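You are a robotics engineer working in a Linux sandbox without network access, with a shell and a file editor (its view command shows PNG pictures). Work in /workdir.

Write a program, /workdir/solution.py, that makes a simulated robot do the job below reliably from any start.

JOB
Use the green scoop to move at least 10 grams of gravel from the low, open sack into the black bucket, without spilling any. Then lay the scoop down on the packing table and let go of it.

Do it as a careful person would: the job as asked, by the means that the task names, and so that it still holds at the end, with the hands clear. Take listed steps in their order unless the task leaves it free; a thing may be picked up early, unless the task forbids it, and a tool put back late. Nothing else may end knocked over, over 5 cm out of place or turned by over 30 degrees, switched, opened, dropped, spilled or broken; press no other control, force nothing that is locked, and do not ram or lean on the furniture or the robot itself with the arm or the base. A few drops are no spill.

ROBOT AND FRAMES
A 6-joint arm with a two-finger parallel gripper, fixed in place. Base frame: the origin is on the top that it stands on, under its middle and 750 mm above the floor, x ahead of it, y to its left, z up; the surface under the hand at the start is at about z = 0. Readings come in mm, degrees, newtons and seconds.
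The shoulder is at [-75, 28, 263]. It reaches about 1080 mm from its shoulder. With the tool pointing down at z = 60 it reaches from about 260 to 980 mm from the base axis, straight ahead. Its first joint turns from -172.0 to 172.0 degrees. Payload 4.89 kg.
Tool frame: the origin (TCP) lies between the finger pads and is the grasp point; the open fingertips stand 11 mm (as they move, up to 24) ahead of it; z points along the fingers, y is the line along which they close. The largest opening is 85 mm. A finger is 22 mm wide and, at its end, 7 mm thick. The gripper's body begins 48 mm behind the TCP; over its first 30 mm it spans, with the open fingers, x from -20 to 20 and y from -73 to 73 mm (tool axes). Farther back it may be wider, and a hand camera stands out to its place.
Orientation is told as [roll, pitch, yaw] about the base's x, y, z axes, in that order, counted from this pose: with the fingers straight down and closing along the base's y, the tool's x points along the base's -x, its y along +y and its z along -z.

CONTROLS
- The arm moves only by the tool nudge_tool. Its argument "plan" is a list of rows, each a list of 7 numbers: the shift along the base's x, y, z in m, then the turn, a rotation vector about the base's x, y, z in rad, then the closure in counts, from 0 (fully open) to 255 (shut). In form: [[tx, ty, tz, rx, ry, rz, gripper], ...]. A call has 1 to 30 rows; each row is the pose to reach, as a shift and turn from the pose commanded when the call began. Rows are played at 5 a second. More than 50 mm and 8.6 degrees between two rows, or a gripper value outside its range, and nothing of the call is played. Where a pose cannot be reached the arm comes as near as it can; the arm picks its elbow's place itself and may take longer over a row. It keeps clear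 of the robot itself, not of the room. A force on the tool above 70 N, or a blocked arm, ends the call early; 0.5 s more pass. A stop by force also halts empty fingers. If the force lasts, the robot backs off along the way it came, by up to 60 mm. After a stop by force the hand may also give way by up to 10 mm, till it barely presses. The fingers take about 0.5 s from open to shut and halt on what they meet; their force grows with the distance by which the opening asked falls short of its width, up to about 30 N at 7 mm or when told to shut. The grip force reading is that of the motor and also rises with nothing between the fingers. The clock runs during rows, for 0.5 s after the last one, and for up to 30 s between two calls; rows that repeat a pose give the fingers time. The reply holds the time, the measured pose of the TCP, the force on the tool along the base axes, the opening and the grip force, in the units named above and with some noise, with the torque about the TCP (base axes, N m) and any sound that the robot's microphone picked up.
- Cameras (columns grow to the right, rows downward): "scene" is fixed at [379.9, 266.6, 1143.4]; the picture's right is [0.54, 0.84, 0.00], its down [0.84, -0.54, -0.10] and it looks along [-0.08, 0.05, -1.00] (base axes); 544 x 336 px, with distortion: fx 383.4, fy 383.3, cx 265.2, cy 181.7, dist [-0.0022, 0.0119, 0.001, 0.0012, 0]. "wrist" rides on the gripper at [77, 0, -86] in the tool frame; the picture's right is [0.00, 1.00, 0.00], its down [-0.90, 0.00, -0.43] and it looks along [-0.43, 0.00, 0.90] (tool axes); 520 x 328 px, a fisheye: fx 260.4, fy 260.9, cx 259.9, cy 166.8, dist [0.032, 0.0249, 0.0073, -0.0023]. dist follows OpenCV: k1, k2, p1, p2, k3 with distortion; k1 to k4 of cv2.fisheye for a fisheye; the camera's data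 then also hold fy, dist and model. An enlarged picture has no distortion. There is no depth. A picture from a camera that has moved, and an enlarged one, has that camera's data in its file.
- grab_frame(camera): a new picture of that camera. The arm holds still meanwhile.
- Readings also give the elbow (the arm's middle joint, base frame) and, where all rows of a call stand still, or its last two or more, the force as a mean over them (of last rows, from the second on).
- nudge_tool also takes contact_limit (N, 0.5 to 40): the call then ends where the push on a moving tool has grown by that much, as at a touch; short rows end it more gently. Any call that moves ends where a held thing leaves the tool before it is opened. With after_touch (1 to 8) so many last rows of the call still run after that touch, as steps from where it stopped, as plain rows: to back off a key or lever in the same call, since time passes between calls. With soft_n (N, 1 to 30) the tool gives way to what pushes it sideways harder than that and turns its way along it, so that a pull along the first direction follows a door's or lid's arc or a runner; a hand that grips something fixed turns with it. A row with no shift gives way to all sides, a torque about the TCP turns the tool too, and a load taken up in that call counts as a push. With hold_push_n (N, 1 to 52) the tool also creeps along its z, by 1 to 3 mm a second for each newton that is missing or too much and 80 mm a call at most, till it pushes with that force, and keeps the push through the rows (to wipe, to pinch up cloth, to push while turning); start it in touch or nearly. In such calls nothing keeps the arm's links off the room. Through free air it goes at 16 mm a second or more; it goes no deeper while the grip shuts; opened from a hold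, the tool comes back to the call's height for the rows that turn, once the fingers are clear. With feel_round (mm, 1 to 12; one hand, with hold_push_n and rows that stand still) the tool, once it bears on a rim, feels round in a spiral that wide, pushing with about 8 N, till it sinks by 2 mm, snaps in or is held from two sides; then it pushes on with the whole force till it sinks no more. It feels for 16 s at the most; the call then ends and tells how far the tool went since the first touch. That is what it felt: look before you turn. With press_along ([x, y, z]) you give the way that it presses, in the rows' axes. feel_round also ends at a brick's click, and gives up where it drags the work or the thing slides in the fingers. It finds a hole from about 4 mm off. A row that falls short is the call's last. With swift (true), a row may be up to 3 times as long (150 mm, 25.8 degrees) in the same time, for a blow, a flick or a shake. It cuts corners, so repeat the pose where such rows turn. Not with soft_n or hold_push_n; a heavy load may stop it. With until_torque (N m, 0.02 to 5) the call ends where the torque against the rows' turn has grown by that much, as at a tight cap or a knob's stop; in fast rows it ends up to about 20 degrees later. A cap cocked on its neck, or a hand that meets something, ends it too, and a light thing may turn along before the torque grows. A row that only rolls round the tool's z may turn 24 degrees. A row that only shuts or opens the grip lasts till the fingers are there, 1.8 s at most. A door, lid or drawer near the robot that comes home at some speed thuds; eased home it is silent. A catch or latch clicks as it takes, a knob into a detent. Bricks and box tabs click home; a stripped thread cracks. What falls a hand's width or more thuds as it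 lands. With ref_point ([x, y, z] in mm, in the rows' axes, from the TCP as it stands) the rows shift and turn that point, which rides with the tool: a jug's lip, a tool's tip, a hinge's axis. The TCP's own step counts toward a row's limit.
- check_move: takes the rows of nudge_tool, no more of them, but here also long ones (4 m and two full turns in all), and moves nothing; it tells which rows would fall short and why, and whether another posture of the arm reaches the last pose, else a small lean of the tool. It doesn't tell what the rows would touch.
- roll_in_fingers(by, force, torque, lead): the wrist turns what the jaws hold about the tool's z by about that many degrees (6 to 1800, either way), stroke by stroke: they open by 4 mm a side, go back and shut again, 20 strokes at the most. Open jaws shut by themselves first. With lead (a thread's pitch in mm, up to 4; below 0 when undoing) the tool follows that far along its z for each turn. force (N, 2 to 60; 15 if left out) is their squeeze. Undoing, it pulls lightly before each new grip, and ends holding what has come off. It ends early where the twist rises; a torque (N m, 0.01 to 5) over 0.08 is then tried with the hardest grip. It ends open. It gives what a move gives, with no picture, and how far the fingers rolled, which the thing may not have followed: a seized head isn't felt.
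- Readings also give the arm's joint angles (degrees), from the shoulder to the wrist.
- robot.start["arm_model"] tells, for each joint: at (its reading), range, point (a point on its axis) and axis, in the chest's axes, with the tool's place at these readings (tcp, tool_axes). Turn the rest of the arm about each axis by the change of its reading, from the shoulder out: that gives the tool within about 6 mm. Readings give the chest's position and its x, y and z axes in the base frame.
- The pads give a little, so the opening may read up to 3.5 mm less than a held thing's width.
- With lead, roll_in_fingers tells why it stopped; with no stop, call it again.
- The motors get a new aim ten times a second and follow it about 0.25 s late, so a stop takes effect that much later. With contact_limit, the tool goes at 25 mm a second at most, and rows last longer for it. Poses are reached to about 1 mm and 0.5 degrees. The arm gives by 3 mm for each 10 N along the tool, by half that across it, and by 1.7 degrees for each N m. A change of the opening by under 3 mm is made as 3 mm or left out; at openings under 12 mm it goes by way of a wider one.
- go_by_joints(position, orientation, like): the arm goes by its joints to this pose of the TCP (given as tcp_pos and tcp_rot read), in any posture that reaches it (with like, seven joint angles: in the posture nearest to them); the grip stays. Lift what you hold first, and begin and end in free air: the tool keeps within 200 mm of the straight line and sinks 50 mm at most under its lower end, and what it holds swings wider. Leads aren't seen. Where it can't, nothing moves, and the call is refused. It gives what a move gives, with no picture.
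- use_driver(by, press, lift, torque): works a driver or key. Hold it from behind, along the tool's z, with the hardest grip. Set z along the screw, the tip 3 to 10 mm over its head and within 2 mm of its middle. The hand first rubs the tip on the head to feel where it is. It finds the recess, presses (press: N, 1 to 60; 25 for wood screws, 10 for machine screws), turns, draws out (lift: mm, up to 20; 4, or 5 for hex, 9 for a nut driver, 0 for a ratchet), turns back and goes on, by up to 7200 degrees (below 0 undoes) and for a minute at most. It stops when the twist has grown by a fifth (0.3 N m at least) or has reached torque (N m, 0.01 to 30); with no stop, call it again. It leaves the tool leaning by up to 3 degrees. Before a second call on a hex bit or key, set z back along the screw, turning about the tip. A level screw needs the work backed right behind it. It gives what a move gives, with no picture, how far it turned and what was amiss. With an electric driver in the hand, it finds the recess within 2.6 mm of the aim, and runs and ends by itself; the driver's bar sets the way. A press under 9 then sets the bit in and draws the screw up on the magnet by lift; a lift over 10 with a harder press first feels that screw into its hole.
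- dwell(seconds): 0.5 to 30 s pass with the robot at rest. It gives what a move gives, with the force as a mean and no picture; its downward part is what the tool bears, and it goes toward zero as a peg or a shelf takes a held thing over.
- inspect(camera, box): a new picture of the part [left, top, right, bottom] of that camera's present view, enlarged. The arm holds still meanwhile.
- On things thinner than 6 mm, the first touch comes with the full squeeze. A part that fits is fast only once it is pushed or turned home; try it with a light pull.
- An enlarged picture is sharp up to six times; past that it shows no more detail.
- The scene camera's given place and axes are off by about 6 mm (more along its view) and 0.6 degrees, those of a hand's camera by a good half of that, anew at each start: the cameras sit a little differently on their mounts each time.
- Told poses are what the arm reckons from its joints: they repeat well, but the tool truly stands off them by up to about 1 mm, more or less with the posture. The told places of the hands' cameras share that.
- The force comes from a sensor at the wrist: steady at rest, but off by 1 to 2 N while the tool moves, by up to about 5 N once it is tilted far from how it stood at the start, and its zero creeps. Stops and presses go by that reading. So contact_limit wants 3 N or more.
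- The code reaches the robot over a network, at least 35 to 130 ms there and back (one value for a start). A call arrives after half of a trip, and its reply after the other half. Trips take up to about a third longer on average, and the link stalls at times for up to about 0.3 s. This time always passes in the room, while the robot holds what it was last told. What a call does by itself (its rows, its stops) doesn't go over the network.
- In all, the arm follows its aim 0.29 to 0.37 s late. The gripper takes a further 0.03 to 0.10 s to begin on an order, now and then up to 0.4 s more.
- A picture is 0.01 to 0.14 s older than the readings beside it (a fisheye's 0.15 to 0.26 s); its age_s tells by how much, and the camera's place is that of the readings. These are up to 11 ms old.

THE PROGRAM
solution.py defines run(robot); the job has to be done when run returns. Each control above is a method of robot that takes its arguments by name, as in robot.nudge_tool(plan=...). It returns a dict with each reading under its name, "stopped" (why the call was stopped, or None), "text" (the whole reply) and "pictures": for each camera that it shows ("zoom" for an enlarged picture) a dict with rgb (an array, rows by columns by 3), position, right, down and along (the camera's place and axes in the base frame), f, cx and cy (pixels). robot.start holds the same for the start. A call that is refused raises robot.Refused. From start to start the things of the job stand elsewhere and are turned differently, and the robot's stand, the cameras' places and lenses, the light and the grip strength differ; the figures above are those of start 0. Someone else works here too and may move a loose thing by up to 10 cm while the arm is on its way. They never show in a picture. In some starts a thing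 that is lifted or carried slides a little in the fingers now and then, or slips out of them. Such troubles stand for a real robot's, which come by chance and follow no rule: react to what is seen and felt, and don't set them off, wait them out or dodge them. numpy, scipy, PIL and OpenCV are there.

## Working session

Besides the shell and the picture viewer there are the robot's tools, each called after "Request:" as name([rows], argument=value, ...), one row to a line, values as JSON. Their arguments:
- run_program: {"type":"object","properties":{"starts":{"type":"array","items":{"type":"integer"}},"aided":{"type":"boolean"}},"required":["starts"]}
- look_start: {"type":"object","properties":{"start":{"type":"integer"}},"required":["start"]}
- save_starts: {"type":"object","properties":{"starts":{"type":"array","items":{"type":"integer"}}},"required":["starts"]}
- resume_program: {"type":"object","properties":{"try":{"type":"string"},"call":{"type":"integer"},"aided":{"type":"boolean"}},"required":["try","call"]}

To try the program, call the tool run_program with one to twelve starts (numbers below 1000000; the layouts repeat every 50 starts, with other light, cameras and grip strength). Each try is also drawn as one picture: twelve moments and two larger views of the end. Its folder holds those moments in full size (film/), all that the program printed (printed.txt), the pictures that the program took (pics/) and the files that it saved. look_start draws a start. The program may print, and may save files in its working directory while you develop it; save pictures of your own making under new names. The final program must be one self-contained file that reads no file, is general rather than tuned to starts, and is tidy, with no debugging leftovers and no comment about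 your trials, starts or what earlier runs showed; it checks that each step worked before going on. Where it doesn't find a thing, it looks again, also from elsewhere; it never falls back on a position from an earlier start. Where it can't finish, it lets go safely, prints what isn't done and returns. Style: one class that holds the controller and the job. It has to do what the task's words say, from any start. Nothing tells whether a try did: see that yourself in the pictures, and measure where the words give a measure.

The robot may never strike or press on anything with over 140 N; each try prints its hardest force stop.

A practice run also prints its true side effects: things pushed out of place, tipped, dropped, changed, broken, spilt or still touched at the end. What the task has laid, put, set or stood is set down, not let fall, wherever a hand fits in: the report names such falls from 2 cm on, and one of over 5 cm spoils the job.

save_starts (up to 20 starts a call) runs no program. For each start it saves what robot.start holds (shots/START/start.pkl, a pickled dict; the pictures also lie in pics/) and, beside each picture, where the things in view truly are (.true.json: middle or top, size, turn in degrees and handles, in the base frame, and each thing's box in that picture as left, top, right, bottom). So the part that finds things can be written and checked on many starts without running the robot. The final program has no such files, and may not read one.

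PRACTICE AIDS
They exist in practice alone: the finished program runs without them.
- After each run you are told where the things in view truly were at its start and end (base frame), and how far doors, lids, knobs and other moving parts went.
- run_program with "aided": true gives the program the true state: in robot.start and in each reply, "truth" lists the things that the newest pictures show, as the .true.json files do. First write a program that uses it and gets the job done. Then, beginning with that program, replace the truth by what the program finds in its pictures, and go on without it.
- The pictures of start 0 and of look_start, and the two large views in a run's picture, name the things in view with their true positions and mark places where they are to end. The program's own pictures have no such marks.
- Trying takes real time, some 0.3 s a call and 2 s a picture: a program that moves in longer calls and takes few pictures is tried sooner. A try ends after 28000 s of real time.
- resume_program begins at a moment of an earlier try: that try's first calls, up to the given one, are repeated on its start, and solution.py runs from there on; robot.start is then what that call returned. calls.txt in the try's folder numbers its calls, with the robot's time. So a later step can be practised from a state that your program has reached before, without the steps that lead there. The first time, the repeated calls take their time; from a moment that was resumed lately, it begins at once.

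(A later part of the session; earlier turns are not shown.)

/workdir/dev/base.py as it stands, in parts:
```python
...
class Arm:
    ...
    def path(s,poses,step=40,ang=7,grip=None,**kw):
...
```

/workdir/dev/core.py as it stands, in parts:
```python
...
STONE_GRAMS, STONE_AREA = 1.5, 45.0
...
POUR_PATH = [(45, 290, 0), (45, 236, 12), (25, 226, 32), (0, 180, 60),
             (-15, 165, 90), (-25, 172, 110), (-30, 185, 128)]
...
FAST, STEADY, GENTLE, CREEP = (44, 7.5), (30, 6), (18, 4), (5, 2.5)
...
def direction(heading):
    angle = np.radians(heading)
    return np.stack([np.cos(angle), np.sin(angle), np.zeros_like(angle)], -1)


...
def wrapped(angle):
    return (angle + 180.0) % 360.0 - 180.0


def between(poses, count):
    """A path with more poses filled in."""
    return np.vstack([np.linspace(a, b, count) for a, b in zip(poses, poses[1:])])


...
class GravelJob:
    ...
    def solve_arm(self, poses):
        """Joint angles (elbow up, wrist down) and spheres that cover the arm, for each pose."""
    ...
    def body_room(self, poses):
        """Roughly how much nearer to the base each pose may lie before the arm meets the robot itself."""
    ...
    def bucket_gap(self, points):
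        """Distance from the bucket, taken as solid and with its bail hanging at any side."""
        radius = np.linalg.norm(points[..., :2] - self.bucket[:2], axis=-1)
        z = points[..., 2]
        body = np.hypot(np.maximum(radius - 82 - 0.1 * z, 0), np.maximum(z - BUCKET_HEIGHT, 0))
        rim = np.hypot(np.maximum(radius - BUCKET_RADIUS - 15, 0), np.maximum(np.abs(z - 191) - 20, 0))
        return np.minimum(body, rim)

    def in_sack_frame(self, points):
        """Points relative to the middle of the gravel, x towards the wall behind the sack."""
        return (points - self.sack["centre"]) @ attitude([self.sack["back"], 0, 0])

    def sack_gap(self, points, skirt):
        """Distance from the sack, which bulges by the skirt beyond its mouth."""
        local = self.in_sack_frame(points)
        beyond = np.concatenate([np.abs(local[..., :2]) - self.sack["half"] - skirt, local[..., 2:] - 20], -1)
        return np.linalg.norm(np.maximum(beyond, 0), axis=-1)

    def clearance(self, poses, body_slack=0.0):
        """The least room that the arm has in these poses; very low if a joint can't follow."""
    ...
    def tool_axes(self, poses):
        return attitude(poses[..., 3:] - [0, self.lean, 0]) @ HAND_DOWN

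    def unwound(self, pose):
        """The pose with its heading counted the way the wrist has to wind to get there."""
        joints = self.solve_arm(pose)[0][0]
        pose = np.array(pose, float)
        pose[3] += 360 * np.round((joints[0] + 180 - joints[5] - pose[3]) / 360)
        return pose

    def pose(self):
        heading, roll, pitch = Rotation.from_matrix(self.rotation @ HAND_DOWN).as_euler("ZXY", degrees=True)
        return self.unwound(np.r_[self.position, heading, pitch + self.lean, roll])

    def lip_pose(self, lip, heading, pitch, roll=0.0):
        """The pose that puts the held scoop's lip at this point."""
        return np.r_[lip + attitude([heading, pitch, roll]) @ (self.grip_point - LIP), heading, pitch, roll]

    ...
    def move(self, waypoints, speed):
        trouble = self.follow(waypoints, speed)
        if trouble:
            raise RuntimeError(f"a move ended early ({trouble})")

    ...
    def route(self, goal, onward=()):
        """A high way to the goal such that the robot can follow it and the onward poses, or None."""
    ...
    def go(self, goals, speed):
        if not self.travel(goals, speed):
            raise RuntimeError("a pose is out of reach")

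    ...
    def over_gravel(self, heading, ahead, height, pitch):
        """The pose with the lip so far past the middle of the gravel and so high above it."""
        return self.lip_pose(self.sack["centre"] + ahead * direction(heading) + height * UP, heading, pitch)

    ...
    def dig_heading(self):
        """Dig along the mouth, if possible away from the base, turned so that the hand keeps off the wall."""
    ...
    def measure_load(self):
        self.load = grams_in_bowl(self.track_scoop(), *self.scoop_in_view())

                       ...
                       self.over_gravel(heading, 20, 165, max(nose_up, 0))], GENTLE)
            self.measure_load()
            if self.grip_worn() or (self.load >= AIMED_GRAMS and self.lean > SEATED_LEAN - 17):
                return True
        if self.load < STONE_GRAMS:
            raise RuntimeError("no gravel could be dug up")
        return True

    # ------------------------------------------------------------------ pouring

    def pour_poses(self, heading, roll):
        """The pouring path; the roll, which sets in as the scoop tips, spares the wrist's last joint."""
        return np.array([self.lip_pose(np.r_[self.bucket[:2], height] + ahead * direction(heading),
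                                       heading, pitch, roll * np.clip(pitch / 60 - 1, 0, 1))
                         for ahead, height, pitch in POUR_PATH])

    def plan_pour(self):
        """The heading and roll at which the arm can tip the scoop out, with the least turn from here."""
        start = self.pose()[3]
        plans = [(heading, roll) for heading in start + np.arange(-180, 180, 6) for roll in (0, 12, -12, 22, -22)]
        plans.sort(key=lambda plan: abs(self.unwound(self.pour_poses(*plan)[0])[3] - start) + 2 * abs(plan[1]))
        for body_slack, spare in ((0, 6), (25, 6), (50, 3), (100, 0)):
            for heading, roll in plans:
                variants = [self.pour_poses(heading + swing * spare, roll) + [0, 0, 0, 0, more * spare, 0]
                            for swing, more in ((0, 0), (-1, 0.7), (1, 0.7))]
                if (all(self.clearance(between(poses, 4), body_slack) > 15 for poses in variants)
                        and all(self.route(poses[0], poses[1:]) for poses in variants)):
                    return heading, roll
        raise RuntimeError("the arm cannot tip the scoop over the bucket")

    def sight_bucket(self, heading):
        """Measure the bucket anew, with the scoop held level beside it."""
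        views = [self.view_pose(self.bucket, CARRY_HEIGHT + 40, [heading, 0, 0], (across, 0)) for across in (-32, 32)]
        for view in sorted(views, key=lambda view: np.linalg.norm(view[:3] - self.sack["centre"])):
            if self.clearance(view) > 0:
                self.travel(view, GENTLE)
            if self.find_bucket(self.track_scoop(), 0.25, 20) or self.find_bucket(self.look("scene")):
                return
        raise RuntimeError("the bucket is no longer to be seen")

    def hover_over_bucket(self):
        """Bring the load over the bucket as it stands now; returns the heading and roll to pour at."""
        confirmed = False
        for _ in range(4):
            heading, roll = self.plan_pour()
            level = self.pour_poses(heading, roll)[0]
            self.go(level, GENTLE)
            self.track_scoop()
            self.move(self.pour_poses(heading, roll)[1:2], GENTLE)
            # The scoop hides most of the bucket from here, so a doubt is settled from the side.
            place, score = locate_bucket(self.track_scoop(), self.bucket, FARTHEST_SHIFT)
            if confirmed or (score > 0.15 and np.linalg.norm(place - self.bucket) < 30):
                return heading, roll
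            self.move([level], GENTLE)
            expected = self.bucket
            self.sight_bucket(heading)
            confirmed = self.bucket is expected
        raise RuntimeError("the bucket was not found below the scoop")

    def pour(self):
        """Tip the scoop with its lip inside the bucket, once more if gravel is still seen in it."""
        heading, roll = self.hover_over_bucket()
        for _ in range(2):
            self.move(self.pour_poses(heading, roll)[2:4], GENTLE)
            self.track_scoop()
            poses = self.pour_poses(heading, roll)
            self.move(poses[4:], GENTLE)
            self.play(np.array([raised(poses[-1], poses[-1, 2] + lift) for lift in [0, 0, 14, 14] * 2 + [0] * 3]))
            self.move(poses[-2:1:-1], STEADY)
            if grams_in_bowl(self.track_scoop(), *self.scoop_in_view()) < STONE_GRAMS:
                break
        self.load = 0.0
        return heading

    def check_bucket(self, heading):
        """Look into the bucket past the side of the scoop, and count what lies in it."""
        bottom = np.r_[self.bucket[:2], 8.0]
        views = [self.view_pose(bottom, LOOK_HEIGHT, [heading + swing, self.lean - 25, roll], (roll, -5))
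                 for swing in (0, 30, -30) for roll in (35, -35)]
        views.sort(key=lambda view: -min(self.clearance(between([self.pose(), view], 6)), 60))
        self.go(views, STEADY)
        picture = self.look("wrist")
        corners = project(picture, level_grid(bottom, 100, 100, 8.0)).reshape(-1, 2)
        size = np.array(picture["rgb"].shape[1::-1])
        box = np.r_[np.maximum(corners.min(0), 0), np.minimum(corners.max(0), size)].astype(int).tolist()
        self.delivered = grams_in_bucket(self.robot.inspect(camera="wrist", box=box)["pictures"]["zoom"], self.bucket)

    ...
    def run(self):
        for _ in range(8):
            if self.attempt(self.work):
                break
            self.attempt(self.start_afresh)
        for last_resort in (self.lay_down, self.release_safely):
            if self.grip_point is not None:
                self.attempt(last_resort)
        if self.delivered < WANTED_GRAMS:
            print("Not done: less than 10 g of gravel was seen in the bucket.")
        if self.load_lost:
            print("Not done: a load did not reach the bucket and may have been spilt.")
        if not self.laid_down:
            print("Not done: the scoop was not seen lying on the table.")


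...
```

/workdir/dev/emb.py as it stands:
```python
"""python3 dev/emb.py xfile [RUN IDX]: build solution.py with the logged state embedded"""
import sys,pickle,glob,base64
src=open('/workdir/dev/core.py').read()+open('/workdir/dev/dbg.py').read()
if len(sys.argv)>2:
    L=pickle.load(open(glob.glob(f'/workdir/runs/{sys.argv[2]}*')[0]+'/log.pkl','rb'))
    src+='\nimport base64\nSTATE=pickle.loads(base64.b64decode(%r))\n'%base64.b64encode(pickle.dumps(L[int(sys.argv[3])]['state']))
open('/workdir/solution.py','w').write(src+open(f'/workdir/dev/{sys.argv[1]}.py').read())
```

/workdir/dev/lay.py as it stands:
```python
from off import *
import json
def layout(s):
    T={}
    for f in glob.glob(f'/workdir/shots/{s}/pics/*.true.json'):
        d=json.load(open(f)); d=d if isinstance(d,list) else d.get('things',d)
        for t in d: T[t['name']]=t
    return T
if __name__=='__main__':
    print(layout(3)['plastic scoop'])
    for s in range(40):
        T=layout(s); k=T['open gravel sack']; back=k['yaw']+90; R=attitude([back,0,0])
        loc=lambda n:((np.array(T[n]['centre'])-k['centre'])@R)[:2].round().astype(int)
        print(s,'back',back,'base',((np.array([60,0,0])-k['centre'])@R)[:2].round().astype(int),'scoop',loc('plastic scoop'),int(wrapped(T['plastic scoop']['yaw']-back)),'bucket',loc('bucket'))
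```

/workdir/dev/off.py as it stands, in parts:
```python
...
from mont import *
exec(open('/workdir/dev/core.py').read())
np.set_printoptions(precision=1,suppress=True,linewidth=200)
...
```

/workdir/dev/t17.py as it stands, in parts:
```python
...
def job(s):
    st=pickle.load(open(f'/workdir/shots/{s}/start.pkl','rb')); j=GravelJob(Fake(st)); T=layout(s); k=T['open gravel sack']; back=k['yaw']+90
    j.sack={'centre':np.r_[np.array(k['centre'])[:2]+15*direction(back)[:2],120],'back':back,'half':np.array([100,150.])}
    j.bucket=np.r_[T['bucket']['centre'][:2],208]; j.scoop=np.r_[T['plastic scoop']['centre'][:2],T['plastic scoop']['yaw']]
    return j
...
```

Request:
run_program(starts=[47,97,147], aided=true)

```text
start 47: the program ran to its end; ended at 135 s after 91 calls; force stops 0; side effects: spilled 6 ml or g; spilled 6 ml, and the words allow no drop; something was spilt; picture: runs/041_start47/film.png
truly, at the start (base frame, mm): plastic scoop middle [486.0, -42.0, 21.0], turned -151.0 degrees; open gravel sack middle [364.0, -566.0, 68.0], turned -180.0 degrees; bucket middle [210.0, -300.0, 105.0], turned -180.0 degrees; packing table top top [-117.0, -294.0, 0.0], turned 180.0 degrees; sack collar middle [364.0, -659.0, 166.0], its own corners [[516.0, -567.0, 131.0], [214.0, -566.0, 131.0], [282.0, -694.0, 226.0], [464.0, -692.0, 211.0]], 18% lying open; small glass tank middle [128.0, -628.0, 83.0], turned 180.0 degrees; bucket handle middle [210.0, -194.0, 184.0], turned to 93.0 degrees (shut 93.0, open -93.0); right upper flap middle [688.0, -482.0, 200.0], turned to 0.4 degrees (shut 90.0, open 0.0); right far flap middle [688.0, -528.0, 197.0], turned to 0.0 degrees (shut 90.0, open 0.0)
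truly, at the end (base frame, mm): plastic scoop middle [453.0, -81.0, 22.0], turned -91.0 degrees; open gravel sack middle [364.0, -566.0, 68.0], turned 180.0 degrees; bucket middle [210.0, -300.0, 105.0], turned -180.0 degrees; packing table top top [-117.0, -294.0, 0.0], turned 180.0 degrees; right near flap middle [686.0, -320.0, 200.0], turned to 0.1 degrees (shut 90.0, open 0.0); bucket handle middle [210.0, -194.0, 184.0], turned to 93.0 degrees (shut 93.0, open -93.0); right lower flap middle [687.0, -366.0, 197.0], turned to 0.0 degrees (shut 90.0, open 0.0); box near wall middle [758.0, -319.0, 200.0], turned to -0.0 degrees (shut 0.0, open 90.0); twisted tape scrap middle [668.0, -165.0, 3.0], turned 158.0 degrees; tape roll middle [594.0, -337.0, 46.0], turned to -0.0 degrees (shut 0.0, open 360.0); tape dispenser middle [591.0, -319.0, 27.0], turned -169.0 degrees; flat cardboard box middle [755.0, -423.0, 192.0], turned 179.0 degrees; flat cardboard box middle [758.0, -420.0, 186.0], turned -179.0 degrees; flat cardboard box middle [758.0, -418.0, 179.0], turned -180.0 degrees; flat cardboard box middle [754.0, -415.0, 167.0], turned 180.0 degrees; flat cardboard box middle [758.0, -417.0, 173.0], turned -179.0 degrees
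truly, parts that move: bucket handle turns from 93 (shut) to -93 (open) degrees: 93 at the start, 93 to 93 on the way, 93 at the end; right upper flap turns from 90 (shut) to 0 (open) degrees: 0.4 at the start, 0.4 to 0.4 on the way, 0.4 at the end; right far flap turns from 90 (shut) to 0 (open) degrees: 0 at the start, 0 to 0 on the way, 0 at the end; right lower flap turns from 90 (shut) to 0 (open) degrees: 0 at the start, 0 to 0 on the way, 0 at the end; right near flap turns from 90 (shut) to 0 (open) degrees: 0.1 at the start, 0.1 to 0.1 on the way, 0.1 at the end; box near wall turns from 0 (shut) to 90 (open) degrees: -0 at the start, -0 to -0 on the way, -0 at the end; tape roll turns from 0 (shut) to 360 (open) degrees: -0 at the start, -0 to -0 on the way, -0 at the end; left near flap turns from 90 (shut) to 0 (open) degrees: 0.1 at the start, 0.1 to 0.1 on the way, 0.1 at the end
Trouble: the arm cannot tip the scoop over the bucket.
Trouble: the arm cannot tip the scoop over the bucket.
Trouble: the arm cannot tip the scoop over the bucket.
Trouble: the arm cannot tip the scoop over the bucket.
Trouble: the arm cannot tip the scoop over the bucket.
Trouble: the arm cannot tip the scoop over the bucket.
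Trouble: the arm cannot tip the scoop over the bucket.
Trouble: the arm cannot tip the scoop over the bucket.
Not done: less than 10 g of gravel was seen in the bucket.
Not done: a load did not reach the bucket and may have been spilt.
loads ['26.2'] digs 1 delivered 0.0

start 97: the program ran to its end; ended at 131 s after 91 calls; force stops 0; side effects: spilled 6 ml or g; spilled 6 ml, and the words allow no drop; something was spilt; picture: runs/041_start97/film.png
truly, at the start (base frame, mm): plastic scoop middle [486.0, -42.0, 21.0], turned -151.0 degrees; open gravel sack middle [364.0, -566.0, 68.0], turned -180.0 degrees; bucket middle [210.0, -300.0, 105.0], turned -180.0 degrees; packing table top top [-117.0, -294.0, 0.0], turned 180.0 degrees; bucket handle middle [210.0, -194.0, 184.0], turned to 93.0 degrees (shut 93.0, open -93.0); sack collar middle [364.0, -659.0, 166.0], its own corners [[516.0, -567.0, 131.0], [214.0, -566.0, 131.0], [282.0, -694.0, 226.0], [464.0, -692.0, 211.0]], 18% lying open; small glass tank middle [128.0, -628.0, 83.0], turned 180.0 degrees; polythene bag middle [-14.0, -410.0, 35.0]; polythene bag middle [-10.0, -406.0, 28.0]; polythene bag middle [-14.0, -404.0, 32.0]; polythene bag pack middle [-10.0, -407.0, 20.0], turned 179.0 degrees; polythene bag pack middle [3.0, -387.0, 7.0], turned 179.0 degrees; right lower flap middle [687.0, -366.0, 197.0], turned to 0.0 degrees (shut 90.0, open 0.0); right near flap middle [686.0, -320.0, 200.0], turned to 0.1 degrees (shut 90.0, open 0.0)
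truly, at the end (base frame, mm): plastic scoop middle [454.0, -85.0, 21.0], turned -91.0 degrees; open gravel sack middle [364.0, -566.0, 68.0], turned 180.0 degrees; bucket middle [210.0, -300.0, 105.0], turned -180.0 degrees; packing table top top [-117.0, -294.0, 0.0], turned 180.0 degrees; right near flap middle [686.0, -320.0, 200.0], turned to 0.1 degrees (shut 90.0, open 0.0); bucket handle middle [210.0, -194.0, 184.0], turned to 93.0 degrees (shut 93.0, open -93.0); right lower flap middle [687.0, -366.0, 197.0], turned to 0.0 degrees (shut 90.0, open 0.0); box near wall middle [758.0, -319.0, 200.0], turned to -0.0 degrees (shut 0.0, open 90.0); twisted tape scrap middle [668.0, -165.0, 3.0], turned 158.0 degrees; tape roll middle [594.0, -337.0, 46.0], turned to -0.0 degrees (shut 0.0, open 360.0); tape dispenser middle [591.0, -319.0, 27.0], turned -169.0 degrees; left near flap middle [830.0, -318.0, 200.0], turned to 0.1 degrees (shut 90.0, open 0.0); flat cardboard box middle [755.0, -423.0, 192.0], turned 179.0 degrees; flat cardboard box middle [758.0, -420.0, 186.0], turned -179.0 degrees; flat cardboard box middle [758.0, -418.0, 179.0], turned -180.0 degrees; flat cardboard box middle [754.0, -415.0, 167.0], turned 180.0 degrees
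truly, parts that move: bucket handle turns from 93 (shut) to -93 (open) degrees: 93 at the start, 93 to 93 on the way, 93 at the end; right lower flap turns from 90 (shut) to 0 (open) degrees: 0 at the start, 0 to 0 on the way, 0 at the end; right near flap turns from 90 (shut) to 0 (open) degrees: 0.1 at the start, 0.1 to 0.1 on the way, 0.1 at the end; right upper flap turns from 90 (shut) to 0 (open) degrees: 0.4 at the start, 0.4 to 0.4 on the way, 0.4 at the end; right far flap turns from 90 (shut) to 0 (open) degrees: 0 at the start, 0 to 0 on the way, 0 at the end; box near wall turns from 0 (shut) to 90 (open) degrees: -0 at the start, -0 to -0 on the way, -0 at the end; tape roll turns from 0 (shut) to 360 (open) degrees: -0 at the start, -0 to -0 on the way, -0 at the end; left near flap turns from 90 (shut) to 0 (open) degrees: 0.1 at the start, 0.1 to 0.1 on the way, 0.1 at the end
Trouble: the arm cannot tip the scoop over the bucket.
Trouble: the arm cannot tip the scoop over the bucket.
Trouble: the arm cannot tip the scoop over the bucket.
Trouble: the arm cannot tip the scoop over the bucket.
Trouble: the arm cannot tip the scoop over the bucket.
Trouble: the arm cannot tip the scoop over the bucket.
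Trouble: the arm cannot tip the scoop over the bucket.
Trouble: the arm cannot tip the scoop over the bucket.
Not done: less than 10 g of gravel was seen in the bucket.
Not done: a load did not reach the bucket and may have been spilt.
loads ['30.9'] digs 1 delivered 0.0

start 147: the program ran to its end; ended at 152 s after 106 calls; force stops 0; side effects: spilled 5 ml or g; spilled 5 ml, and the words allow no drop; something was spilt; picture: runs/041_start147/film.png
truly, at the start (base frame, mm): plastic scoop middle [486.0, -42.0, 21.0], turned -151.0 degrees; open gravel sack middle [364.0, -566.0, 68.0], turned -180.0 degrees; bucket middle [210.0, -300.0, 105.0], turned -180.0 degrees; packing table top top [-117.0, -294.0, 0.0], turned 180.0 degrees; right near flap middle [686.0, -320.0, 200.0], turned to 0.1 degrees (shut 90.0, open 0.0); right lower flap middle [687.0, -366.0, 197.0], turned to 0.0 degrees (shut 90.0, open 0.0); box near wall middle [758.0, -319.0, 200.0], turned to -0.0 degrees (shut 0.0, open 90.0); left near flap middle [830.0, -318.0, 200.0], turned to 0.1 degrees (shut 90.0, open 0.0); bucket handle middle [210.0, -194.0, 184.0], turned to 93.0 degrees (shut 93.0, open -93.0)
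truly, at the end (base frame, mm): plastic scoop middle [463.0, -78.0, 21.0], turned -91.0 degrees; open gravel sack middle [364.0, -566.0, 68.0], turned 180.0 degrees; bucket middle [210.0, -300.0, 105.0], turned -180.0 degrees; packing table top top [-117.0, -294.0, 0.0], turned 180.0 degrees; right near flap middle [686.0, -320.0, 200.0], turned to 0.1 degrees (shut 90.0, open 0.0); right lower flap middle [687.0, -366.0, 197.0], turned to 0.0 degrees (shut 90.0, open 0.0); box near wall middle [758.0, -319.0, 200.0], turned to -0.0 degrees (shut 0.0, open 90.0); bucket handle middle [210.0, -194.0, 184.0], turned to 93.0 degrees (shut 93.0, open -93.0); twisted tape scrap middle [668.0, -165.0, 3.0], turned 158.0 degrees; tape roll middle [594.0, -337.0, 46.0], turned to -0.0 degrees (shut 0.0, open 360.0); tape dispenser middle [591.0, -319.0, 27.0], turned -169.0 degrees; left near flap middle [830.0, -318.0, 200.0], turned to 0.1 degrees (shut 90.0, open 0.0); flat cardboard box middle [755.0, -423.0, 192.0], turned 179.0 degrees; flat cardboard box middle [758.0, -420.0, 186.0], turned -179.0 degrees; flat cardboard box middle [758.0, -418.0, 179.0], turned -180.0 degrees; flat cardboard box middle [754.0, -415.0, 167.0], turned 180.0 degrees
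truly, parts that move: right near flap turns from 90 (shut) to 0 (open) degrees: 0.1 at the start, 0.1 to 0.1 on the way, 0.1 at the end; right lower flap turns from 90 (shut) to 0 (open) degrees: 0 at the start, 0 to 0 on the way, 0 at the end; box near wall turns from 0 (shut) to 90 (open) degrees: -0 at the start, -0 to -0 on the way, -0 at the end; left near flap turns from 90 (shut) to 0 (open) degrees: 0.1 at the start, 0.1 to 0.1 on the way, 0.1 at the end; bucket handle turns from 93 (shut) to -93 (open) degrees: 93 at the start, 93 to 93 on the way, 93 at the end; right upper flap turns from 90 (shut) to 0 (open) degrees: 0.4 at the start, 0.4 to 0.4 on the way, 0.4 at the end; right far flap turns from 90 (shut) to 0 (open) degrees: 0 at the start, 0 to 0 on the way, 0 at the end; tape roll turns from 0 (shut) to 360 (open) degrees: -0 at the start, -0 to -0 on the way, -0 at the end
Trouble: the arm cannot tip the scoop over the bucket.
Trouble: the arm cannot tip the scoop over the bucket.
Trouble: the arm cannot tip the scoop over the bucket.
Trouble: the arm cannot tip the scoop over the bucket.
Trouble: the arm cannot tip the scoop over the bucket.
Trouble: the arm cannot tip the scoop over the bucket.
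Trouble: the arm cannot tip the scoop over the bucket.
Trouble: the arm cannot tip the scoop over the bucket.
Not done: less than 10 g of gravel was seen in the bucket.
Not done: a load did not reach the bucket and may have been spilt.
loads ['16.7'] digs 1 delivered 0.0
```

```bash
cd /workdir/dev && grep -h "^check\|DONE fill\|DONE dig" ../runs/041_start47/trace.txt | cut -c1-250 | head; cat > t53.py <<'EOF'
from t17 import *
L=LOG('041_start47'); l=[l for l in L if l['tag']=='fill_scoop'][-1]; j=mk(l)
print(j.pose(),j.lean,j.grip_point,j.bucket)
for h in range(-180,180,12):
    P=between(j.pour_poses(h,0),4); J,C,R=j.solve_arm(P)
    wall=50-j.in_sack_frame(C)[...,0]
    print(h,'min',J.min(0).round().astype(int),'max',J.max(0).round().astype(int),'jump',np.abs(np.diff(J,axis=0)).max().round(),'body',j.body_room(P).min().round(),'bucket',(j.bucket_gap(C)-R).min().round(),'sack',(j.sack_gap(C,30)-R).min().round(),'wall',(wall-R).min().round(),[round(j.clearance(between(j.pour_poses(h,r),4),100)) for r in (0,12,-12,22,-22)])
EOF
python3 t53.py
```

```text
DONE dig 66.5 (np.float64(-154.29158958206375), 44) None load 0.0 delivered 0.0 lean 51.7 scoop [486.9 -43.1 208.4] 
DONE fill_scoop 70.3 () True load 26.2 delivered 0.0 lean 51.7 scoop [486.9 -43.1 208.4] 
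[ 505.6 -512.   318.5  205.7   -0.    -0. ] 51.6984899297711 [-55.   0.  32.] [ 206.9 -303.   208. ]
-180 min [-144  -30   97   52   54 -170] max [-46  14 129 101 125 -33] jump 16.0 body 60.0 bucket 69.0 sack 179.0 wall 223.0 [-1000, -1000, -1000, -1000, -1000]
-168 min [-135  -26  104   51   58 -171] max [-42   9 125 100 129 -40] jump 14.0 body 94.0 bucket 69.0 sack 185.0 wall 214.0 [-1000, -1000, -1000, -1000, -1000]
-156 min [-127  -25  110   49   61 -172] max [-37  13 123 101 134 -49] jump 13.0 body 124.0 bucket 69.0 sack 173.0 wall 140.0 [-1000, -1000, -1000, -1000, -1000]
-144 min [-119  -26  102   46   66 -174] max [-34  19 126 105 137 -59] jump 12.0 body 135.0 bucket 69.0 sack 152.0 wall 73.0 [-1000, -1000, -1000, -1000, -1000]
-132 min [-112  -29   94   43   71 -175] max [-31  24 134 113 140 -72] jump 10.0 body 112.0 bucket 69.0 sack 128.0 wall 16.0 [-1000, -1000, -1000, -1000, -1000]
-120 min [-105  -35   87   40   76 -176] max [-29  29 142 122 142 -89] jump 11.0 body 72.0 bucket 69.0 sack 106.0 wall -30.0 [-1000, -1000, -50, -1000, -66]
-108 min [ -98  -43   81   37   81 -178] max [ -31   33  150  132  140 -111] jump 9.0 body 12.0 bucket 69.0 sack 89.0 wall -62.0 [-1000, -1000, -75, -1000, -85]
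-96 min [ -92  -57   76   35   86 -179] max [ -41   36  159  143  130 -138] jump 10.0 body -86.0 bucket 69.0 sack 84.0 wall -79.0 [-1000, -1000, -1000, -1000, -1000]
-84 min [-113  -93   72   34   75 -177] max [-79  38 160 119  94 180] jump 355.0 body -335.0 bucket 69.0 sack 84.0 wall -80.0 [-1000, -1000, -1000, -1000, -1000]
-72 min [-139  -94   70   33   61  115] max [-80  39 160 119  97 178] jump 20.0 body -341.0 bucket 69.0 sack 84.0 wall -65.0 [-1000, -1000, -1000, -1000, -1000]
-60 min [-218  -84   70   13   54   14] max [-73  39 141  90 103 177] jump 29.0 body -274.0 bucket 69.0 sack 84.0 wall -48.0 [-1000, -1000, -1000, -1000, -1000]
-48 min [-229  -78   72   11   68   -1] max [-68  38 138  90 109 175] jump 33.0 body -234.0 bucket 69.0 sack 84.0 wall -19.0 [-1000, -1000, -1000, -1000, -1000]
-36 min [-192  -63   75   32   65   15] max [-62  36 140  91 115 173] jump 21.0 body -127.0 bucket 69.0 sack 87.0 wall 22.0 [-1000, -1000, -1000, -1000, -1000]
-24 min [-168  -48   80   39   62   25] max [-56  33 139  93 121 172] jump 17.0 body -19.0 bucket 69.0 sack 101.0 wall 73.0 [-1000, -1000, -1000, -1000, -1000]
-12 min [-154  -38   86   43   61   26] max [-51  30 135  95 127 169] jump 14.0 body 34.0 bucket 69.0 sack 125.0 wall 129.0 [-1000, -1000, -1000, -1000, -1000]
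0 min [-143  -31   93   48   62   25] max [-45  25 129  98 134 167] jump 13.0 body 80.0 bucket 69.0 sack 158.0 wall 189.0 [-1000, -1000, -1000, -1000, -1000]
12 min [-134  -27  102   53   64   23] max [-40  20 124 102 140 163] jump 13.0 body 124.0 bucket 69.0 sack 184.0 wall 217.0 [-1000, -1000, -1000, -1000, -1000]
24 min [-126  -25  110   60   67   20] max [-36  14 126 107 147 158] jump 13.0 body 143.0 bucket 69.0 sack 169.0 wall 148.0 [-1000, -1000, -1000, -1000, -1000]
36 min [-119  -25  103   62   70   16] max [-32   8 130 114 154 150] jump 13.0 body 142.0 bucket 69.0 sack 156.0 wall 85.0 [-1000, -1000, -1000, -1000, -1000]
48 min [-112  -27   96   59   74   13] max [-28  13 138 125 161 136] jump 17.0 body 128.0 bucket 69.0 sack 148.0 wall 30.0 [-1000, -1000, -1000, -1000, -1000]
60 min [-105  -30   89   57   78   10] max [-26  18 149 143 166 104] jump 16.0 body 63.0 bucket 69.0 sack 145.0 wall -13.0 [-1000, -1000, -1000, -1000, -1000]
72 min [-98 -36  84  55  82   6] max [-27  22 161 197 163  55] jump 12.0 body -20.0 bucket 69.0 sack 144.0 wall -44.0 [-1000, -1000, -1000, -1000, -1000]
84 min [-92 -46  79  53  87   3] max [-35  25 169 251 148  24] jump 30.0 body -76.0 bucket 69.0 sack 144.0 wall -60.0 [-1000, -1000, -1000, -1000, -1000]
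96 min [-106  -93   76   52   72  -12] max [-72  27 180 181 101   3] jump 25.0 body -333.0 bucket 69.0 sack 144.0 wall -61.0 [-1000, -1000, -1000, -1000, -1000]
108 min [-136  -97   74   52   45  -52] max [-64  29 180 181  98   2] jump 28.0 body -362.0 bucket 69.0 sack 144.0 wall -46.0 [-1000, -1000, -1000, -1000, -1000]
120 min [-250  -85   74    2   37 -167] max [-74  29 152 120 101 178] jump 345.0 body -279.0 bucket 69.0 sack 144.0 wall -18.0 [-1000, -1000, -1000, -1000, -1000]
132 min [-238  -77   76    2   46 -179] max [-68  28 152 114 106 178] jump 357.0 body -222.0 bucket 69.0 sack 146.0 wall 24.0 [-1000, -1000, -1000, -1000, -1000]
144 min [-196  -60   79   26   47 -175] max [-62  26 150 110 110 -17] jump 23.0 body -102.0 bucket 69.0 sack 149.0 wall 67.0 [-1000, -1000, -1000, -1000, -1000]
156 min [-170  -46   84   44   49 -171] max [-57  23 144 106 115 -22] jump 20.0 body -39.0 bucket 69.0 sack 156.0 wall 114.0 [-1000, -1000, -1000, -1000, -1000]
168 min [-155  -36   90   50   51 -170] max [-52  19 136 103 120 -27] jump 18.0 body 16.0 bucket 69.0 sack 165.0 wall 167.0 [-1000, -1000, -1000, -1000, -1000]
```

```bash
cd /workdir && python3 - <<'EOF'
s=open('dev/core.py').read()
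def rep(old,new):
    global s
    assert s.count(old)==1,old
    s=s.replace(old,new)
a=s.index('    def pour_poses'); b=s.index('    def sight_bucket')
s=s[:a]+'''    def pour_poses(self, heading, roll, swing):
        """The pouring path. As the scoop tips, it may swing about the bucket's axis and roll, to spare the joints."""
        poses = []
        for ahead, height, pitch in POUR_PATH:
            facing = heading + np.interp(pitch, (32, 110), (0, swing))
            poses.append(self.lip_pose(np.r_[self.bucket[:2], height] + ahead * direction(facing),
                                       facing, pitch, np.interp(pitch, (60, 120), (0, roll))))
        return np.array(poses)

    def plan_pour(self):
        """The heading, roll and swing with which the arm can tip the scoop out, with the least turn from here."""
        start = self.pose()[3]
        turns = {heading: abs(self.unwound(self.pour_poses(heading, 0, 0)[0])[3] - start)
                 for heading in start + np.arange(-180, 180, 6)}
        plans = sorted(product(turns, (0, 12, -12, 22, -22), (0, 45, -45, 90, -90, 135, -135)),
                       key=lambda plan: (abs(plan[2]), turns[plan[0]] + 2 * abs(plan[1])))
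        for (body_slack, spare), (heading, roll, swing) in product(((0, 6), (25, 6), (50, 3), (100, 0)), plans):
            variants = [self.pour_poses(heading + aside * spare, roll, swing) + [0, 0, 0, 0, more * spare, 0]
                        for aside, more in ((0, 0), (-1, 0.7), (1, 0.7))]
            if (all(self.clearance(between(poses, 4), body_slack) > 15 for poses in variants)
                    and all(self.route(poses[0], poses[1:]) for poses in variants)):
                return heading, roll, swing
        raise RuntimeError("the arm cannot tip the scoop over the bucket")

'''+s[b:]
a=s.index('    def hover_over_bucket'); b=s.index('    def check_bucket')
t=s[a:b]
t=t.replace('returns the heading and roll to pour at.','returns the plan for pouring.')
t=t.replace('heading, roll = self.plan_pour()','plan = self.plan_pour()').replace('heading, roll = self.hover_over_bucket()','plan = self.hover_over_bucket()')
t=t.replace('pour_poses(heading, roll)','pour_poses(*plan)').replace('return heading, roll','return plan').replace('self.sight_bucket(heading)','self.sight_bucket(plan[0])').replace('        return heading\n','        return plan[0]\n')
s=s[:a]+t+s[b:]
open('dev/core.py','w').write(s)
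print(t)
EOF
awk 'length>120' dev/core.py; cd dev && cat > t54.py <<'EOF'
from t17 import *
import collections
rng=np.random.default_rng(0)
def case(j):
    h=j.dig_heading(); p=j.over_gravel(h,20,165,0); j.position=p[:3]; j.rotation=j.tool_axes(p); t=time.time()
    try: plan=j.plan_pour()
    except RuntimeError: return f'NONE {time.time()-t:.1f}s'
    P=between(j.pour_poses(*plan),4); J=j.solve_arm(P)[0]
    return f'h {wrapped(plan[0]-j.sack["back"]):.0f} r {plan[1]} s {plan[2]} clr {j.clearance(P):.0f} j5 {J[:,4].min():.0f}-{J[:,4].max():.0f} {time.time()-t:.1f}s'
for s in (0,2,4,6,26,37,47):
    j=job(s); b0=j.bucket.copy()
    for k in range(5 if s!=47 else 14):
        j.lean=(57.,50.,66.)[k%3]; j.grip_point=np.array([-60,0,34.])
        j.bucket=b0+(rng.uniform(40,100)*direction(np.float64(rng.uniform(0,360))) if k else 0)
        if np.linalg.norm((j.bucket-j.base)[:2])<240: continue
        print(s,j.bucket[:2].round(),j.lean,case(j))
EOF
python3 t54.py
```

```text
    def hover_over_bucket(self):
        """Bring the load over the bucket as it stands now; returns the plan for pouring."""
        confirmed = False
        for _ in range(4):
            plan = self.plan_pour()
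            level = self.pour_poses(*plan)[0]
            self.go(level, GENTLE)
            self.track_scoop()
            self.move(self.pour_poses(*plan)[1:2], GENTLE)
            # The scoop hides most of the bucket from here, so a doubt is settled from the side.
            place, score = locate_bucket(self.track_scoop(), self.bucket, FARTHEST_SHIFT)
            if confirmed or (score > 0.15 and np.linalg.norm(place - self.bucket) < 30):
                return plan
            self.move([level], GENTLE)
            expected = self.bucket
            self.sight_bucket(plan[0])
            confirmed = self.bucket is expected
        raise RuntimeError("the bucket was not found below the scoop")

    def pour(self):
        """Tip the scoop with its lip inside the bucket, once more if gravel is still seen in it."""
        plan = self.hover_over_bucket()
        for _ in range(2):
            self.move(self.pour_poses(*plan)[2:4], GENTLE)
            self.track_scoop()
            poses = self.pour_poses(*plan)
            self.move(poses[4:], GENTLE)
            self.play(np.array([raised(poses[-1], poses[-1, 2] + lift) for lift in [0, 0, 14, 14] * 2 + [0] * 3]))
            self.move(poses[-2:1:-1], STEADY)
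            if grams_in_bowl(self.track_scoop(), *self.scoop_in_view()) < STONE_GRAMS:
                break
        self.load = 0.0
        return plan[0]


0 [206. 353.] 57.0 h -139 r 22 s -90 clr 24 j5 87-131 1.9s
0 [196. 431.] 50.0 h 137 r 0 s 0 clr 41 j5 52-137 0.1s
0 [248. 357.] 66.0 h 119 r 0 s 0 clr 17 j5 49-128 0.1s
0 [282. 307.] 57.0 h 101 r 0 s 0 clr 29 j5 53-124 0.1s
0 [196. 277.] 50.0 h 107 r 0 s 0 clr -79 j5 68-122 8.9s
2 [300. 360.] 57.0 h 95 r 0 s 0 clr 56 j5 44-120 0.1s
2 [367. 331.] 50.0 h 89 r 12 s 0 clr 58 j5 46-123 0.1s
2 [389. 362.] 66.0 h 86 r 0 s 0 clr 74 j5 32-119 0.1s
2 [389. 379.] 57.0 h 86 r 0 s 0 clr 59 j5 36-120 0.1s
2 [338. 435.] 50.0 h 119 r 0 s 0 clr 71 j5 47-136 0.1s
4 [267. 291.] 57.0 h 107 r 12 s 0 clr 22 j5 57-126 0.1s
4 [178. 267.] 50.0 h 149 r 22 s 0 clr -83 j5 70-142 8.6s
4 [216. 318.] 66.0 h 125 r 22 s 0 clr -2 j5 57-125 3.3s
4 [297. 320.] 57.0 h 101 r 0 s 0 clr 49 j5 50-125 0.1s
4 [219. 227.] 50.0 h 113 r 12 s -45 clr -29 j5 71-109 6.0s
6 [300. 260.] 57.0 h 101 r 0 s 0 clr 45 j5 58-127 0.1s
6 [243. 311.] 50.0 h 131 r 0 s 0 clr -8 j5 61-139 3.0s
6 [399. 248.] 66.0 h 83 r 0 s 0 clr 68 j5 45-123 0.1s
6 [253. 194.] 57.0 h 125 r 22 s -45 clr 32 j5 71-116 0.7s
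6 [238. 312.] 50.0 h 155 r 22 s 0 clr -1 j5 68-151 2.9s
26 [244. 383.] 57.0 h 119 r 0 s 0 clr 26 j5 48-129 0.1s
26 [235. 336.] 50.0 h 131 r 0 s 0 clr -0 j5 59-138 3.0s
26 [218. 449.] 66.0 h 119 r 0 s 0 clr 41 j5 37-124 0.1s
26 [297. 339.] 57.0 h 95 r 0 s 0 clr 56 j5 47-121 0.1s
26 [184. 458.] 50.0 h 137 r 0 s 0 clr 53 j5 50-136 0.1s
37 [441.  28.] 57.0 h 95 r 0 s 0 clr 49 j5 53-124 0.1s
37 [409.  95.] 50.0 h 125 r 0 s 0 clr 71 j5 60-135 0.1s
37 [401.  92.] 66.0 h 113 r 0 s 0 clr 43 j5 56-125 0.1s
37 [490. -12.] 57.0 h 82 r 0 s 0 clr 68 j5 44-120 0.1s
37 [403.  -9.] 50.0 h 113 r 0 s 0 clr 71 j5 63-137 0.1s
47 [ 210. -300.] 57.0 h -101 r 0 s -135 clr 67 j5 88-150 1.9s
47 [ 232. -339.] 50.0 h -107 r 0 s -135 clr 71 j5 87-151 2.0s
47 [ 216. -213.] 66.0 h -71 r -12 s 45 clr 37 j5 80-130 0.6s
47 [ 296. -267.] 57.0 h -131 r 0 s -90 clr 43 j5 90-151 1.3s
47 [ 245. -251.] 50.0 h -137 r 0 s -90 clr 66 j5 90-150 1.4s
47 [ 229. -364.] 66.0 h -107 r 12 s -90 clr 54 j5 91-150 1.4s
47 [ 261. -283.] 57.0 h -131 r 12 s -90 clr 35 j5 90-152 1.7s
47 [ 230. -239.] 50.0 h -143 r 0 s -90 clr 51 j5 90-146 1.5s
47 [ 170. -322.] 66.0 h -119 r 12 s -90 clr 43 j5 91-153 1.4s
47 [ 183. -351.] 57.0 h -107 r 0 s -135 clr 79 j5 88-152 2.0s
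47 [ 259. -318.] 50.0 h -101 r 0 s -135 clr 71 j5 87-151 2.0s
47 [ 259. -262.] 66.0 h -119 r 0 s -90 clr 50 j5 90-150 1.4s
47 [ 280. -334.] 57.0 h -95 r 0 s -135 clr 79 j5 89-152 2.1s
47 [ 274. -319.] 50.0 h -101 r 0 s -135 clr 71 j5 87-151 2.1s
```

```bash
cd /workdir/dev && cat > t55.py <<'EOF'
from t17 import *
for s in (0,6,26,37,47):
    j=job(s); j.lean=57.; j.grip_point=np.array([-60,0,34.]); h=j.dig_heading(); back=j.sack['back']
    for turn in (65,90,105):
        hh=back+turn*np.sign(wrapped(h-back))
        print(s,turn,[round(j.clearance(j.over_gravel(hh,-20,50,p))) for p in (30,50,70,90,110,125)])
EOF
python3 t55.py
```

```text
0 65 [65, 35, -1, -85, -1000, -1000]
0 90 [-21, -21, -21, -31, -1000, -1000]
0 105 [-71, -51, -30, -7, 1, -1000]
6 65 [65, 35, 0, -78, -1000, -1000]
6 90 [-21, -21, -21, -21, -1000, -1000]
6 105 [-71, -51, -30, -7, 9, -1000]
26 65 [65, 35, -11, -1000, -1000, -1000]
26 90 [-21, -21, -21, -41, -1000, -1000]
26 105 [-71, -51, -30, -7, -1000, -1000]
37 65 [65, 35, 0, -77, -1000, -1000]
37 90 [-21, -21, -21, -21, -1000, -1000]
37 105 [-71, -51, -30, -7, 11, -1000]
47 65 [65, 35, 0, -62, -117, -149]
47 90 [-21, -21, -21, -21, -21, -1000]
47 105 [-80, -51, -30, -7, 13, -1000]
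```

```bash
cd /workdir && python3 - <<'EOF'
s=open('dev/core.py').read()
def rep(old,new):
    global s
    assert s.count(old)==1,old
    s=s.replace(old,new)
rep('''    # ------------------------------------------------------------------ pouring
''','''    def return_load(self):
        """Tip a load that can't be delivered back into the sack."""
        if self.load < STONE_GRAMS:
            return
        heading = self.dig_heading()
        level = self.over_gravel(heading, 20, 165, 0)
        self.go(level, GENTLE)
        self.move([self.over_gravel(heading, -20, 50, pitch) for pitch in (20, 68, 68, 20)] + [level], GENTLE)
        self.measure_load()

    # ------------------------------------------------------------------ pouring
''')
rep('for last_resort in (self.lay_down, self.release_safely):','for last_resort in (self.return_load, self.lay_down, self.release_safely):')
s=s.replace('(20, 68, 68, 20)','(20, 68, 20)')
open('dev/core.py','w').write(s)
EOF
awk 'length>120' dev/core.py; python3 dev/emb.py full
```

```text
(no output)
```

Request:
run_program(starts=[47,97,0], aided=true)

```text
start 47: the program ran to its end; ended at 135 s after 87 calls; force stops 0; side effects: none; picture: runs/042_start47/film.png
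truly, at the start (base frame, mm): plastic scoop middle [486.0, -42.0, 21.0], turned -151.0 degrees; open gravel sack middle [364.0, -566.0, 68.0], turned -180.0 degrees; bucket middle [210.0, -300.0, 105.0], turned -180.0 degrees; packing table top top [-117.0, -294.0, 0.0], turned 180.0 degrees; sack collar middle [364.0, -659.0, 166.0], its own corners [[516.0, -567.0, 131.0], [214.0, -566.0, 131.0], [282.0, -694.0, 226.0], [464.0, -692.0, 211.0]], 18% lying open; small glass tank middle [128.0, -628.0, 83.0], turned 180.0 degrees; bucket handle middle [210.0, -194.0, 184.0], turned to 93.0 degrees (shut 93.0, open -93.0); right upper flap middle [688.0, -482.0, 200.0], turned to 0.4 degrees (shut 90.0, open 0.0); right far flap middle [688.0, -528.0, 197.0], turned to 0.0 degrees (shut 90.0, open 0.0)
truly, at the end (base frame, mm): plastic scoop middle [453.0, -82.0, 21.0], turned -90.0 degrees; open gravel sack middle [364.0, -566.0, 68.0], turned 180.0 degrees; bucket middle [210.0, -300.0, 105.0], turned 180.0 degrees; packing table top top [-117.0, -294.0, 0.0], turned 180.0 degrees; right near flap middle [686.0, -320.0, 200.0], turned to 0.1 degrees (shut 90.0, open 0.0); right lower flap middle [687.0, -366.0, 197.0], turned to 0.0 degrees (shut 90.0, open 0.0); bucket handle middle [210.0, -194.0, 184.0], turned to 93.0 degrees (shut 93.0, open -93.0); box near wall middle [758.0, -319.0, 200.0], turned to -0.0 degrees (shut 0.0, open 90.0); twisted tape scrap middle [668.0, -165.0, 3.0], turned 158.0 degrees; tape roll middle [594.0, -337.0, 46.0], turned to -0.0 degrees (shut 0.0, open 360.0); tape dispenser middle [591.0, -319.0, 27.0], turned -169.0 degrees; flat cardboard box middle [755.0, -423.0, 192.0], turned 179.0 degrees; flat cardboard box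 middle [758.0, -420.0, 186.0], turned -179.0 degrees; flat cardboard box middle [758.0, -418.0, 179.0], turned -180.0 degrees; flat cardboard box middle [754.0, -415.0, 167.0], turned 180.0 degrees; flat cardboard box middle [758.0, -417.0, 173.0], turned -179.0 degrees
truly, parts that move: bucket handle turns from 93 (shut) to -93 (open) degrees: 93 at the start, 93 to 93 on the way, 93 at the end; right upper flap turns from 90 (shut) to 0 (open) degrees: 0.4 at the start, 0.4 to 0.4 on the way, 0.4 at the end; right far flap turns from 90 (shut) to 0 (open) degrees: 0 at the start, 0 to 0 on the way, 0 at the end; right lower flap turns from 90 (shut) to 0 (open) degrees: 0 at the start, 0 to 0 on the way, 0 at the end; right near flap turns from 90 (shut) to 0 (open) degrees: 0.1 at the start, 0.1 to 0.1 on the way, 0.1 at the end; box near wall turns from 0 (shut) to 90 (open) degrees: -0 at the start, -0 to -0 on the way, -0 at the end; tape roll turns from 0 (shut) to 360 (open) degrees: -0 at the start, -0 to -0 on the way, -0 at the end; left near flap turns from 90 (shut) to 0 (open) degrees: 0.1 at the start, 0.1 to 0.1 on the way, 0.1 at the end
loads ['23.4'] digs 1 delivered 66.0

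start 97: the program ran to its end; ended at 156 s after 95 calls; force stops 0; side effects: none; picture: runs/042_start97/film.png
truly, at the start (base frame, mm): plastic scoop middle [486.0, -42.0, 21.0], turned -151.0 degrees; open gravel sack middle [364.0, -566.0, 68.0], turned -180.0 degrees; bucket middle [210.0, -300.0, 105.0], turned -180.0 degrees; packing table top top [-117.0, -294.0, 0.0], turned 180.0 degrees; bucket handle middle [210.0, -194.0, 184.0], turned to 93.0 degrees (shut 93.0, open -93.0); sack collar middle [364.0, -659.0, 166.0], its own corners [[516.0, -567.0, 131.0], [214.0, -566.0, 131.0], [282.0, -694.0, 226.0], [464.0, -692.0, 211.0]], 18% lying open; small glass tank middle [128.0, -628.0, 83.0], turned 180.0 degrees; polythene bag middle [-14.0, -410.0, 35.0]; polythene bag middle [-10.0, -406.0, 28.0]; polythene bag middle [-14.0, -404.0, 32.0]; polythene bag pack middle [-10.0, -407.0, 20.0], turned 179.0 degrees; polythene bag pack middle [3.0, -387.0, 7.0], turned 179.0 degrees; right lower flap middle [687.0, -366.0, 197.0], turned to 0.0 degrees (shut 90.0, open 0.0); right near flap middle [686.0, -320.0, 200.0], turned to 0.1 degrees (shut 90.0, open 0.0)
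truly, at the end (base frame, mm): plastic scoop middle [458.0, -82.0, 21.0], turned -91.0 degrees; open gravel sack middle [364.0, -566.0, 68.0], turned 180.0 degrees; bucket middle [210.0, -300.0, 105.0], turned 180.0 degrees; packing table top top [-117.0, -294.0, 0.0], turned 180.0 degrees; right near flap middle [686.0, -320.0, 200.0], turned to 0.1 degrees (shut 90.0, open 0.0); right lower flap middle [687.0, -366.0, 197.0], turned to 0.0 degrees (shut 90.0, open 0.0); bucket handle middle [210.0, -194.0, 184.0], turned to 93.0 degrees (shut 93.0, open -93.0); box near wall middle [758.0, -319.0, 200.0], turned to -0.0 degrees (shut 0.0, open 90.0); twisted tape scrap middle [668.0, -165.0, 3.0], turned 158.0 degrees; tape roll middle [594.0, -337.0, 46.0], turned to -0.0 degrees (shut 0.0, open 360.0); tape dispenser middle [591.0, -319.0, 27.0], turned -169.0 degrees; left near flap middle [830.0, -318.0, 200.0], turned to 0.1 degrees (shut 90.0, open 0.0); flat cardboard box middle [755.0, -423.0, 192.0], turned 179.0 degrees; flat cardboard box middle [758.0, -420.0, 186.0], turned -179.0 degrees; flat cardboard box middle [758.0, -418.0, 179.0], turned -180.0 degrees; flat cardboard box middle [754.0, -415.0, 167.0], turned 180.0 degrees
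truly, parts that move: bucket handle turns from 93 (shut) to -93 (open) degrees: 93 at the start, 93 to 93 on the way, 93 at the end; right lower flap turns from 90 (shut) to 0 (open) degrees: 0 at the start, 0 to 0 on the way, 0 at the end; right near flap turns from 90 (shut) to 0 (open) degrees: 0.1 at the start, 0.1 to 0.1 on the way, 0.1 at the end; right upper flap turns from 90 (shut) to 0 (open) degrees: 0.4 at the start, 0.4 to 0.4 on the way, 0.4 at the end; right far flap turns from 90 (shut) to 0 (open) degrees: 0 at the start, 0 to 0 on the way, 0 at the end; box near wall turns from 0 (shut) to 90 (open) degrees: -0 at the start, -0 to -0 on the way, -0 at the end; tape roll turns from 0 (shut) to 360 (open) degrees: -0 at the start, -0 to -0 on the way, -0 at the end; left near flap turns from 90 (shut) to 0 (open) degrees: 0.1 at the start, 0.1 to 0.1 on the way, 0.1 at the end
loads ['14.2'] digs 1 delivered 54.0

start 0: the program ran to its end; ended at 154 s after 97 calls; force stops 0; side effects: none; picture: runs/042_start0/film.png
truly, at the start (base frame, mm): plastic scoop middle [116.0, 569.0, 21.0], turned -4.0 degrees; open gravel sack middle [566.0, 464.0, 68.0], turned -90.0 degrees; bucket middle [206.0, 353.0, 105.0], turned -28.0 degrees; packing table top top [294.0, -17.0, 0.0], turned -90.0 degrees; bucket handle middle [156.0, 260.0, 184.0], turned to 93.0 degrees (shut 93.0, open -93.0); right near flap middle [320.0, 786.0, 200.0], turned to 0.1 degrees (shut 90.0, open 0.0)
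truly, at the end (base frame, mm): plastic scoop middle [124.0, 538.0, 21.0], turned 2.0 degrees; open gravel sack middle [566.0, 464.0, 68.0], turned -90.0 degrees; bucket middle [206.0, 353.0, 105.0], turned -28.0 degrees; packing table top top [294.0, -17.0, 0.0], turned -90.0 degrees; right near flap middle [320.0, 786.0, 200.0], turned to 0.1 degrees (shut 90.0, open 0.0); right lower flap middle [366.0, 787.0, 197.0], turned to 0.0 degrees (shut 90.0, open 0.0); box near wall middle [319.0, 858.0, 200.0], turned to -0.0 degrees (shut 0.0, open 90.0); tape roll middle [337.0, 694.0, 46.0], turned to -0.0 degrees (shut 0.0, open 360.0); tape dispenser middle [319.0, 691.0, 27.0], turned -79.0 degrees; bucket handle middle [156.0, 260.0, 184.0], turned to 93.0 degrees (shut 93.0, open -93.0); twisted tape scrap middle [165.0, 768.0, 3.0], turned -112.0 degrees; left near flap middle [318.0, 930.0, 200.0], turned to 0.1 degrees (shut 90.0, open 0.0); flat cardboard box middle [423.0, 855.0, 192.0], turned -91.0 degrees; flat cardboard box middle [420.0, 858.0, 186.0], turned -89.0 degrees; flat cardboard box middle [418.0, 858.0, 179.0], turned -90.0 degrees; flat cardboard box middle [415.0, 854.0, 167.0], turned -90.0 degrees
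truly, parts that move: bucket handle turns from 93 (shut) to -93 (open) degrees: 93 at the start, 93 to 93 on the way, 93 at the end; right near flap turns from 90 (shut) to 0 (open) degrees: 0.1 at the start, 0.1 to 0.1 on the way, 0.1 at the end; right upper flap turns from 90 (shut) to 0 (open) degrees: 0.4 at the start, 0.4 to 0.4 on the way, 0.4 at the end; right far flap turns from 90 (shut) to 0 (open) degrees: 0 at the start, 0 to 0 on the way, 0 at the end; right lower flap turns from 90 (shut) to 0 (open) degrees: 0 at the start, 0 to 0 on the way, 0 at the end; box near wall turns from 0 (shut) to 90 (open) degrees: -0 at the start, -0 to -0 on the way, -0 at the end; tape roll turns from 0 (shut) to 360 (open) degrees: -0 at the start, -0 to -0 on the way, -0 at the end; left near flap turns from 90 (shut) to 0 (open) degrees: 0.1 at the start, 0.1 to 0.1 on the way, 0.1 at the end
loads ['42.2'] digs 1 delivered 90.0
```

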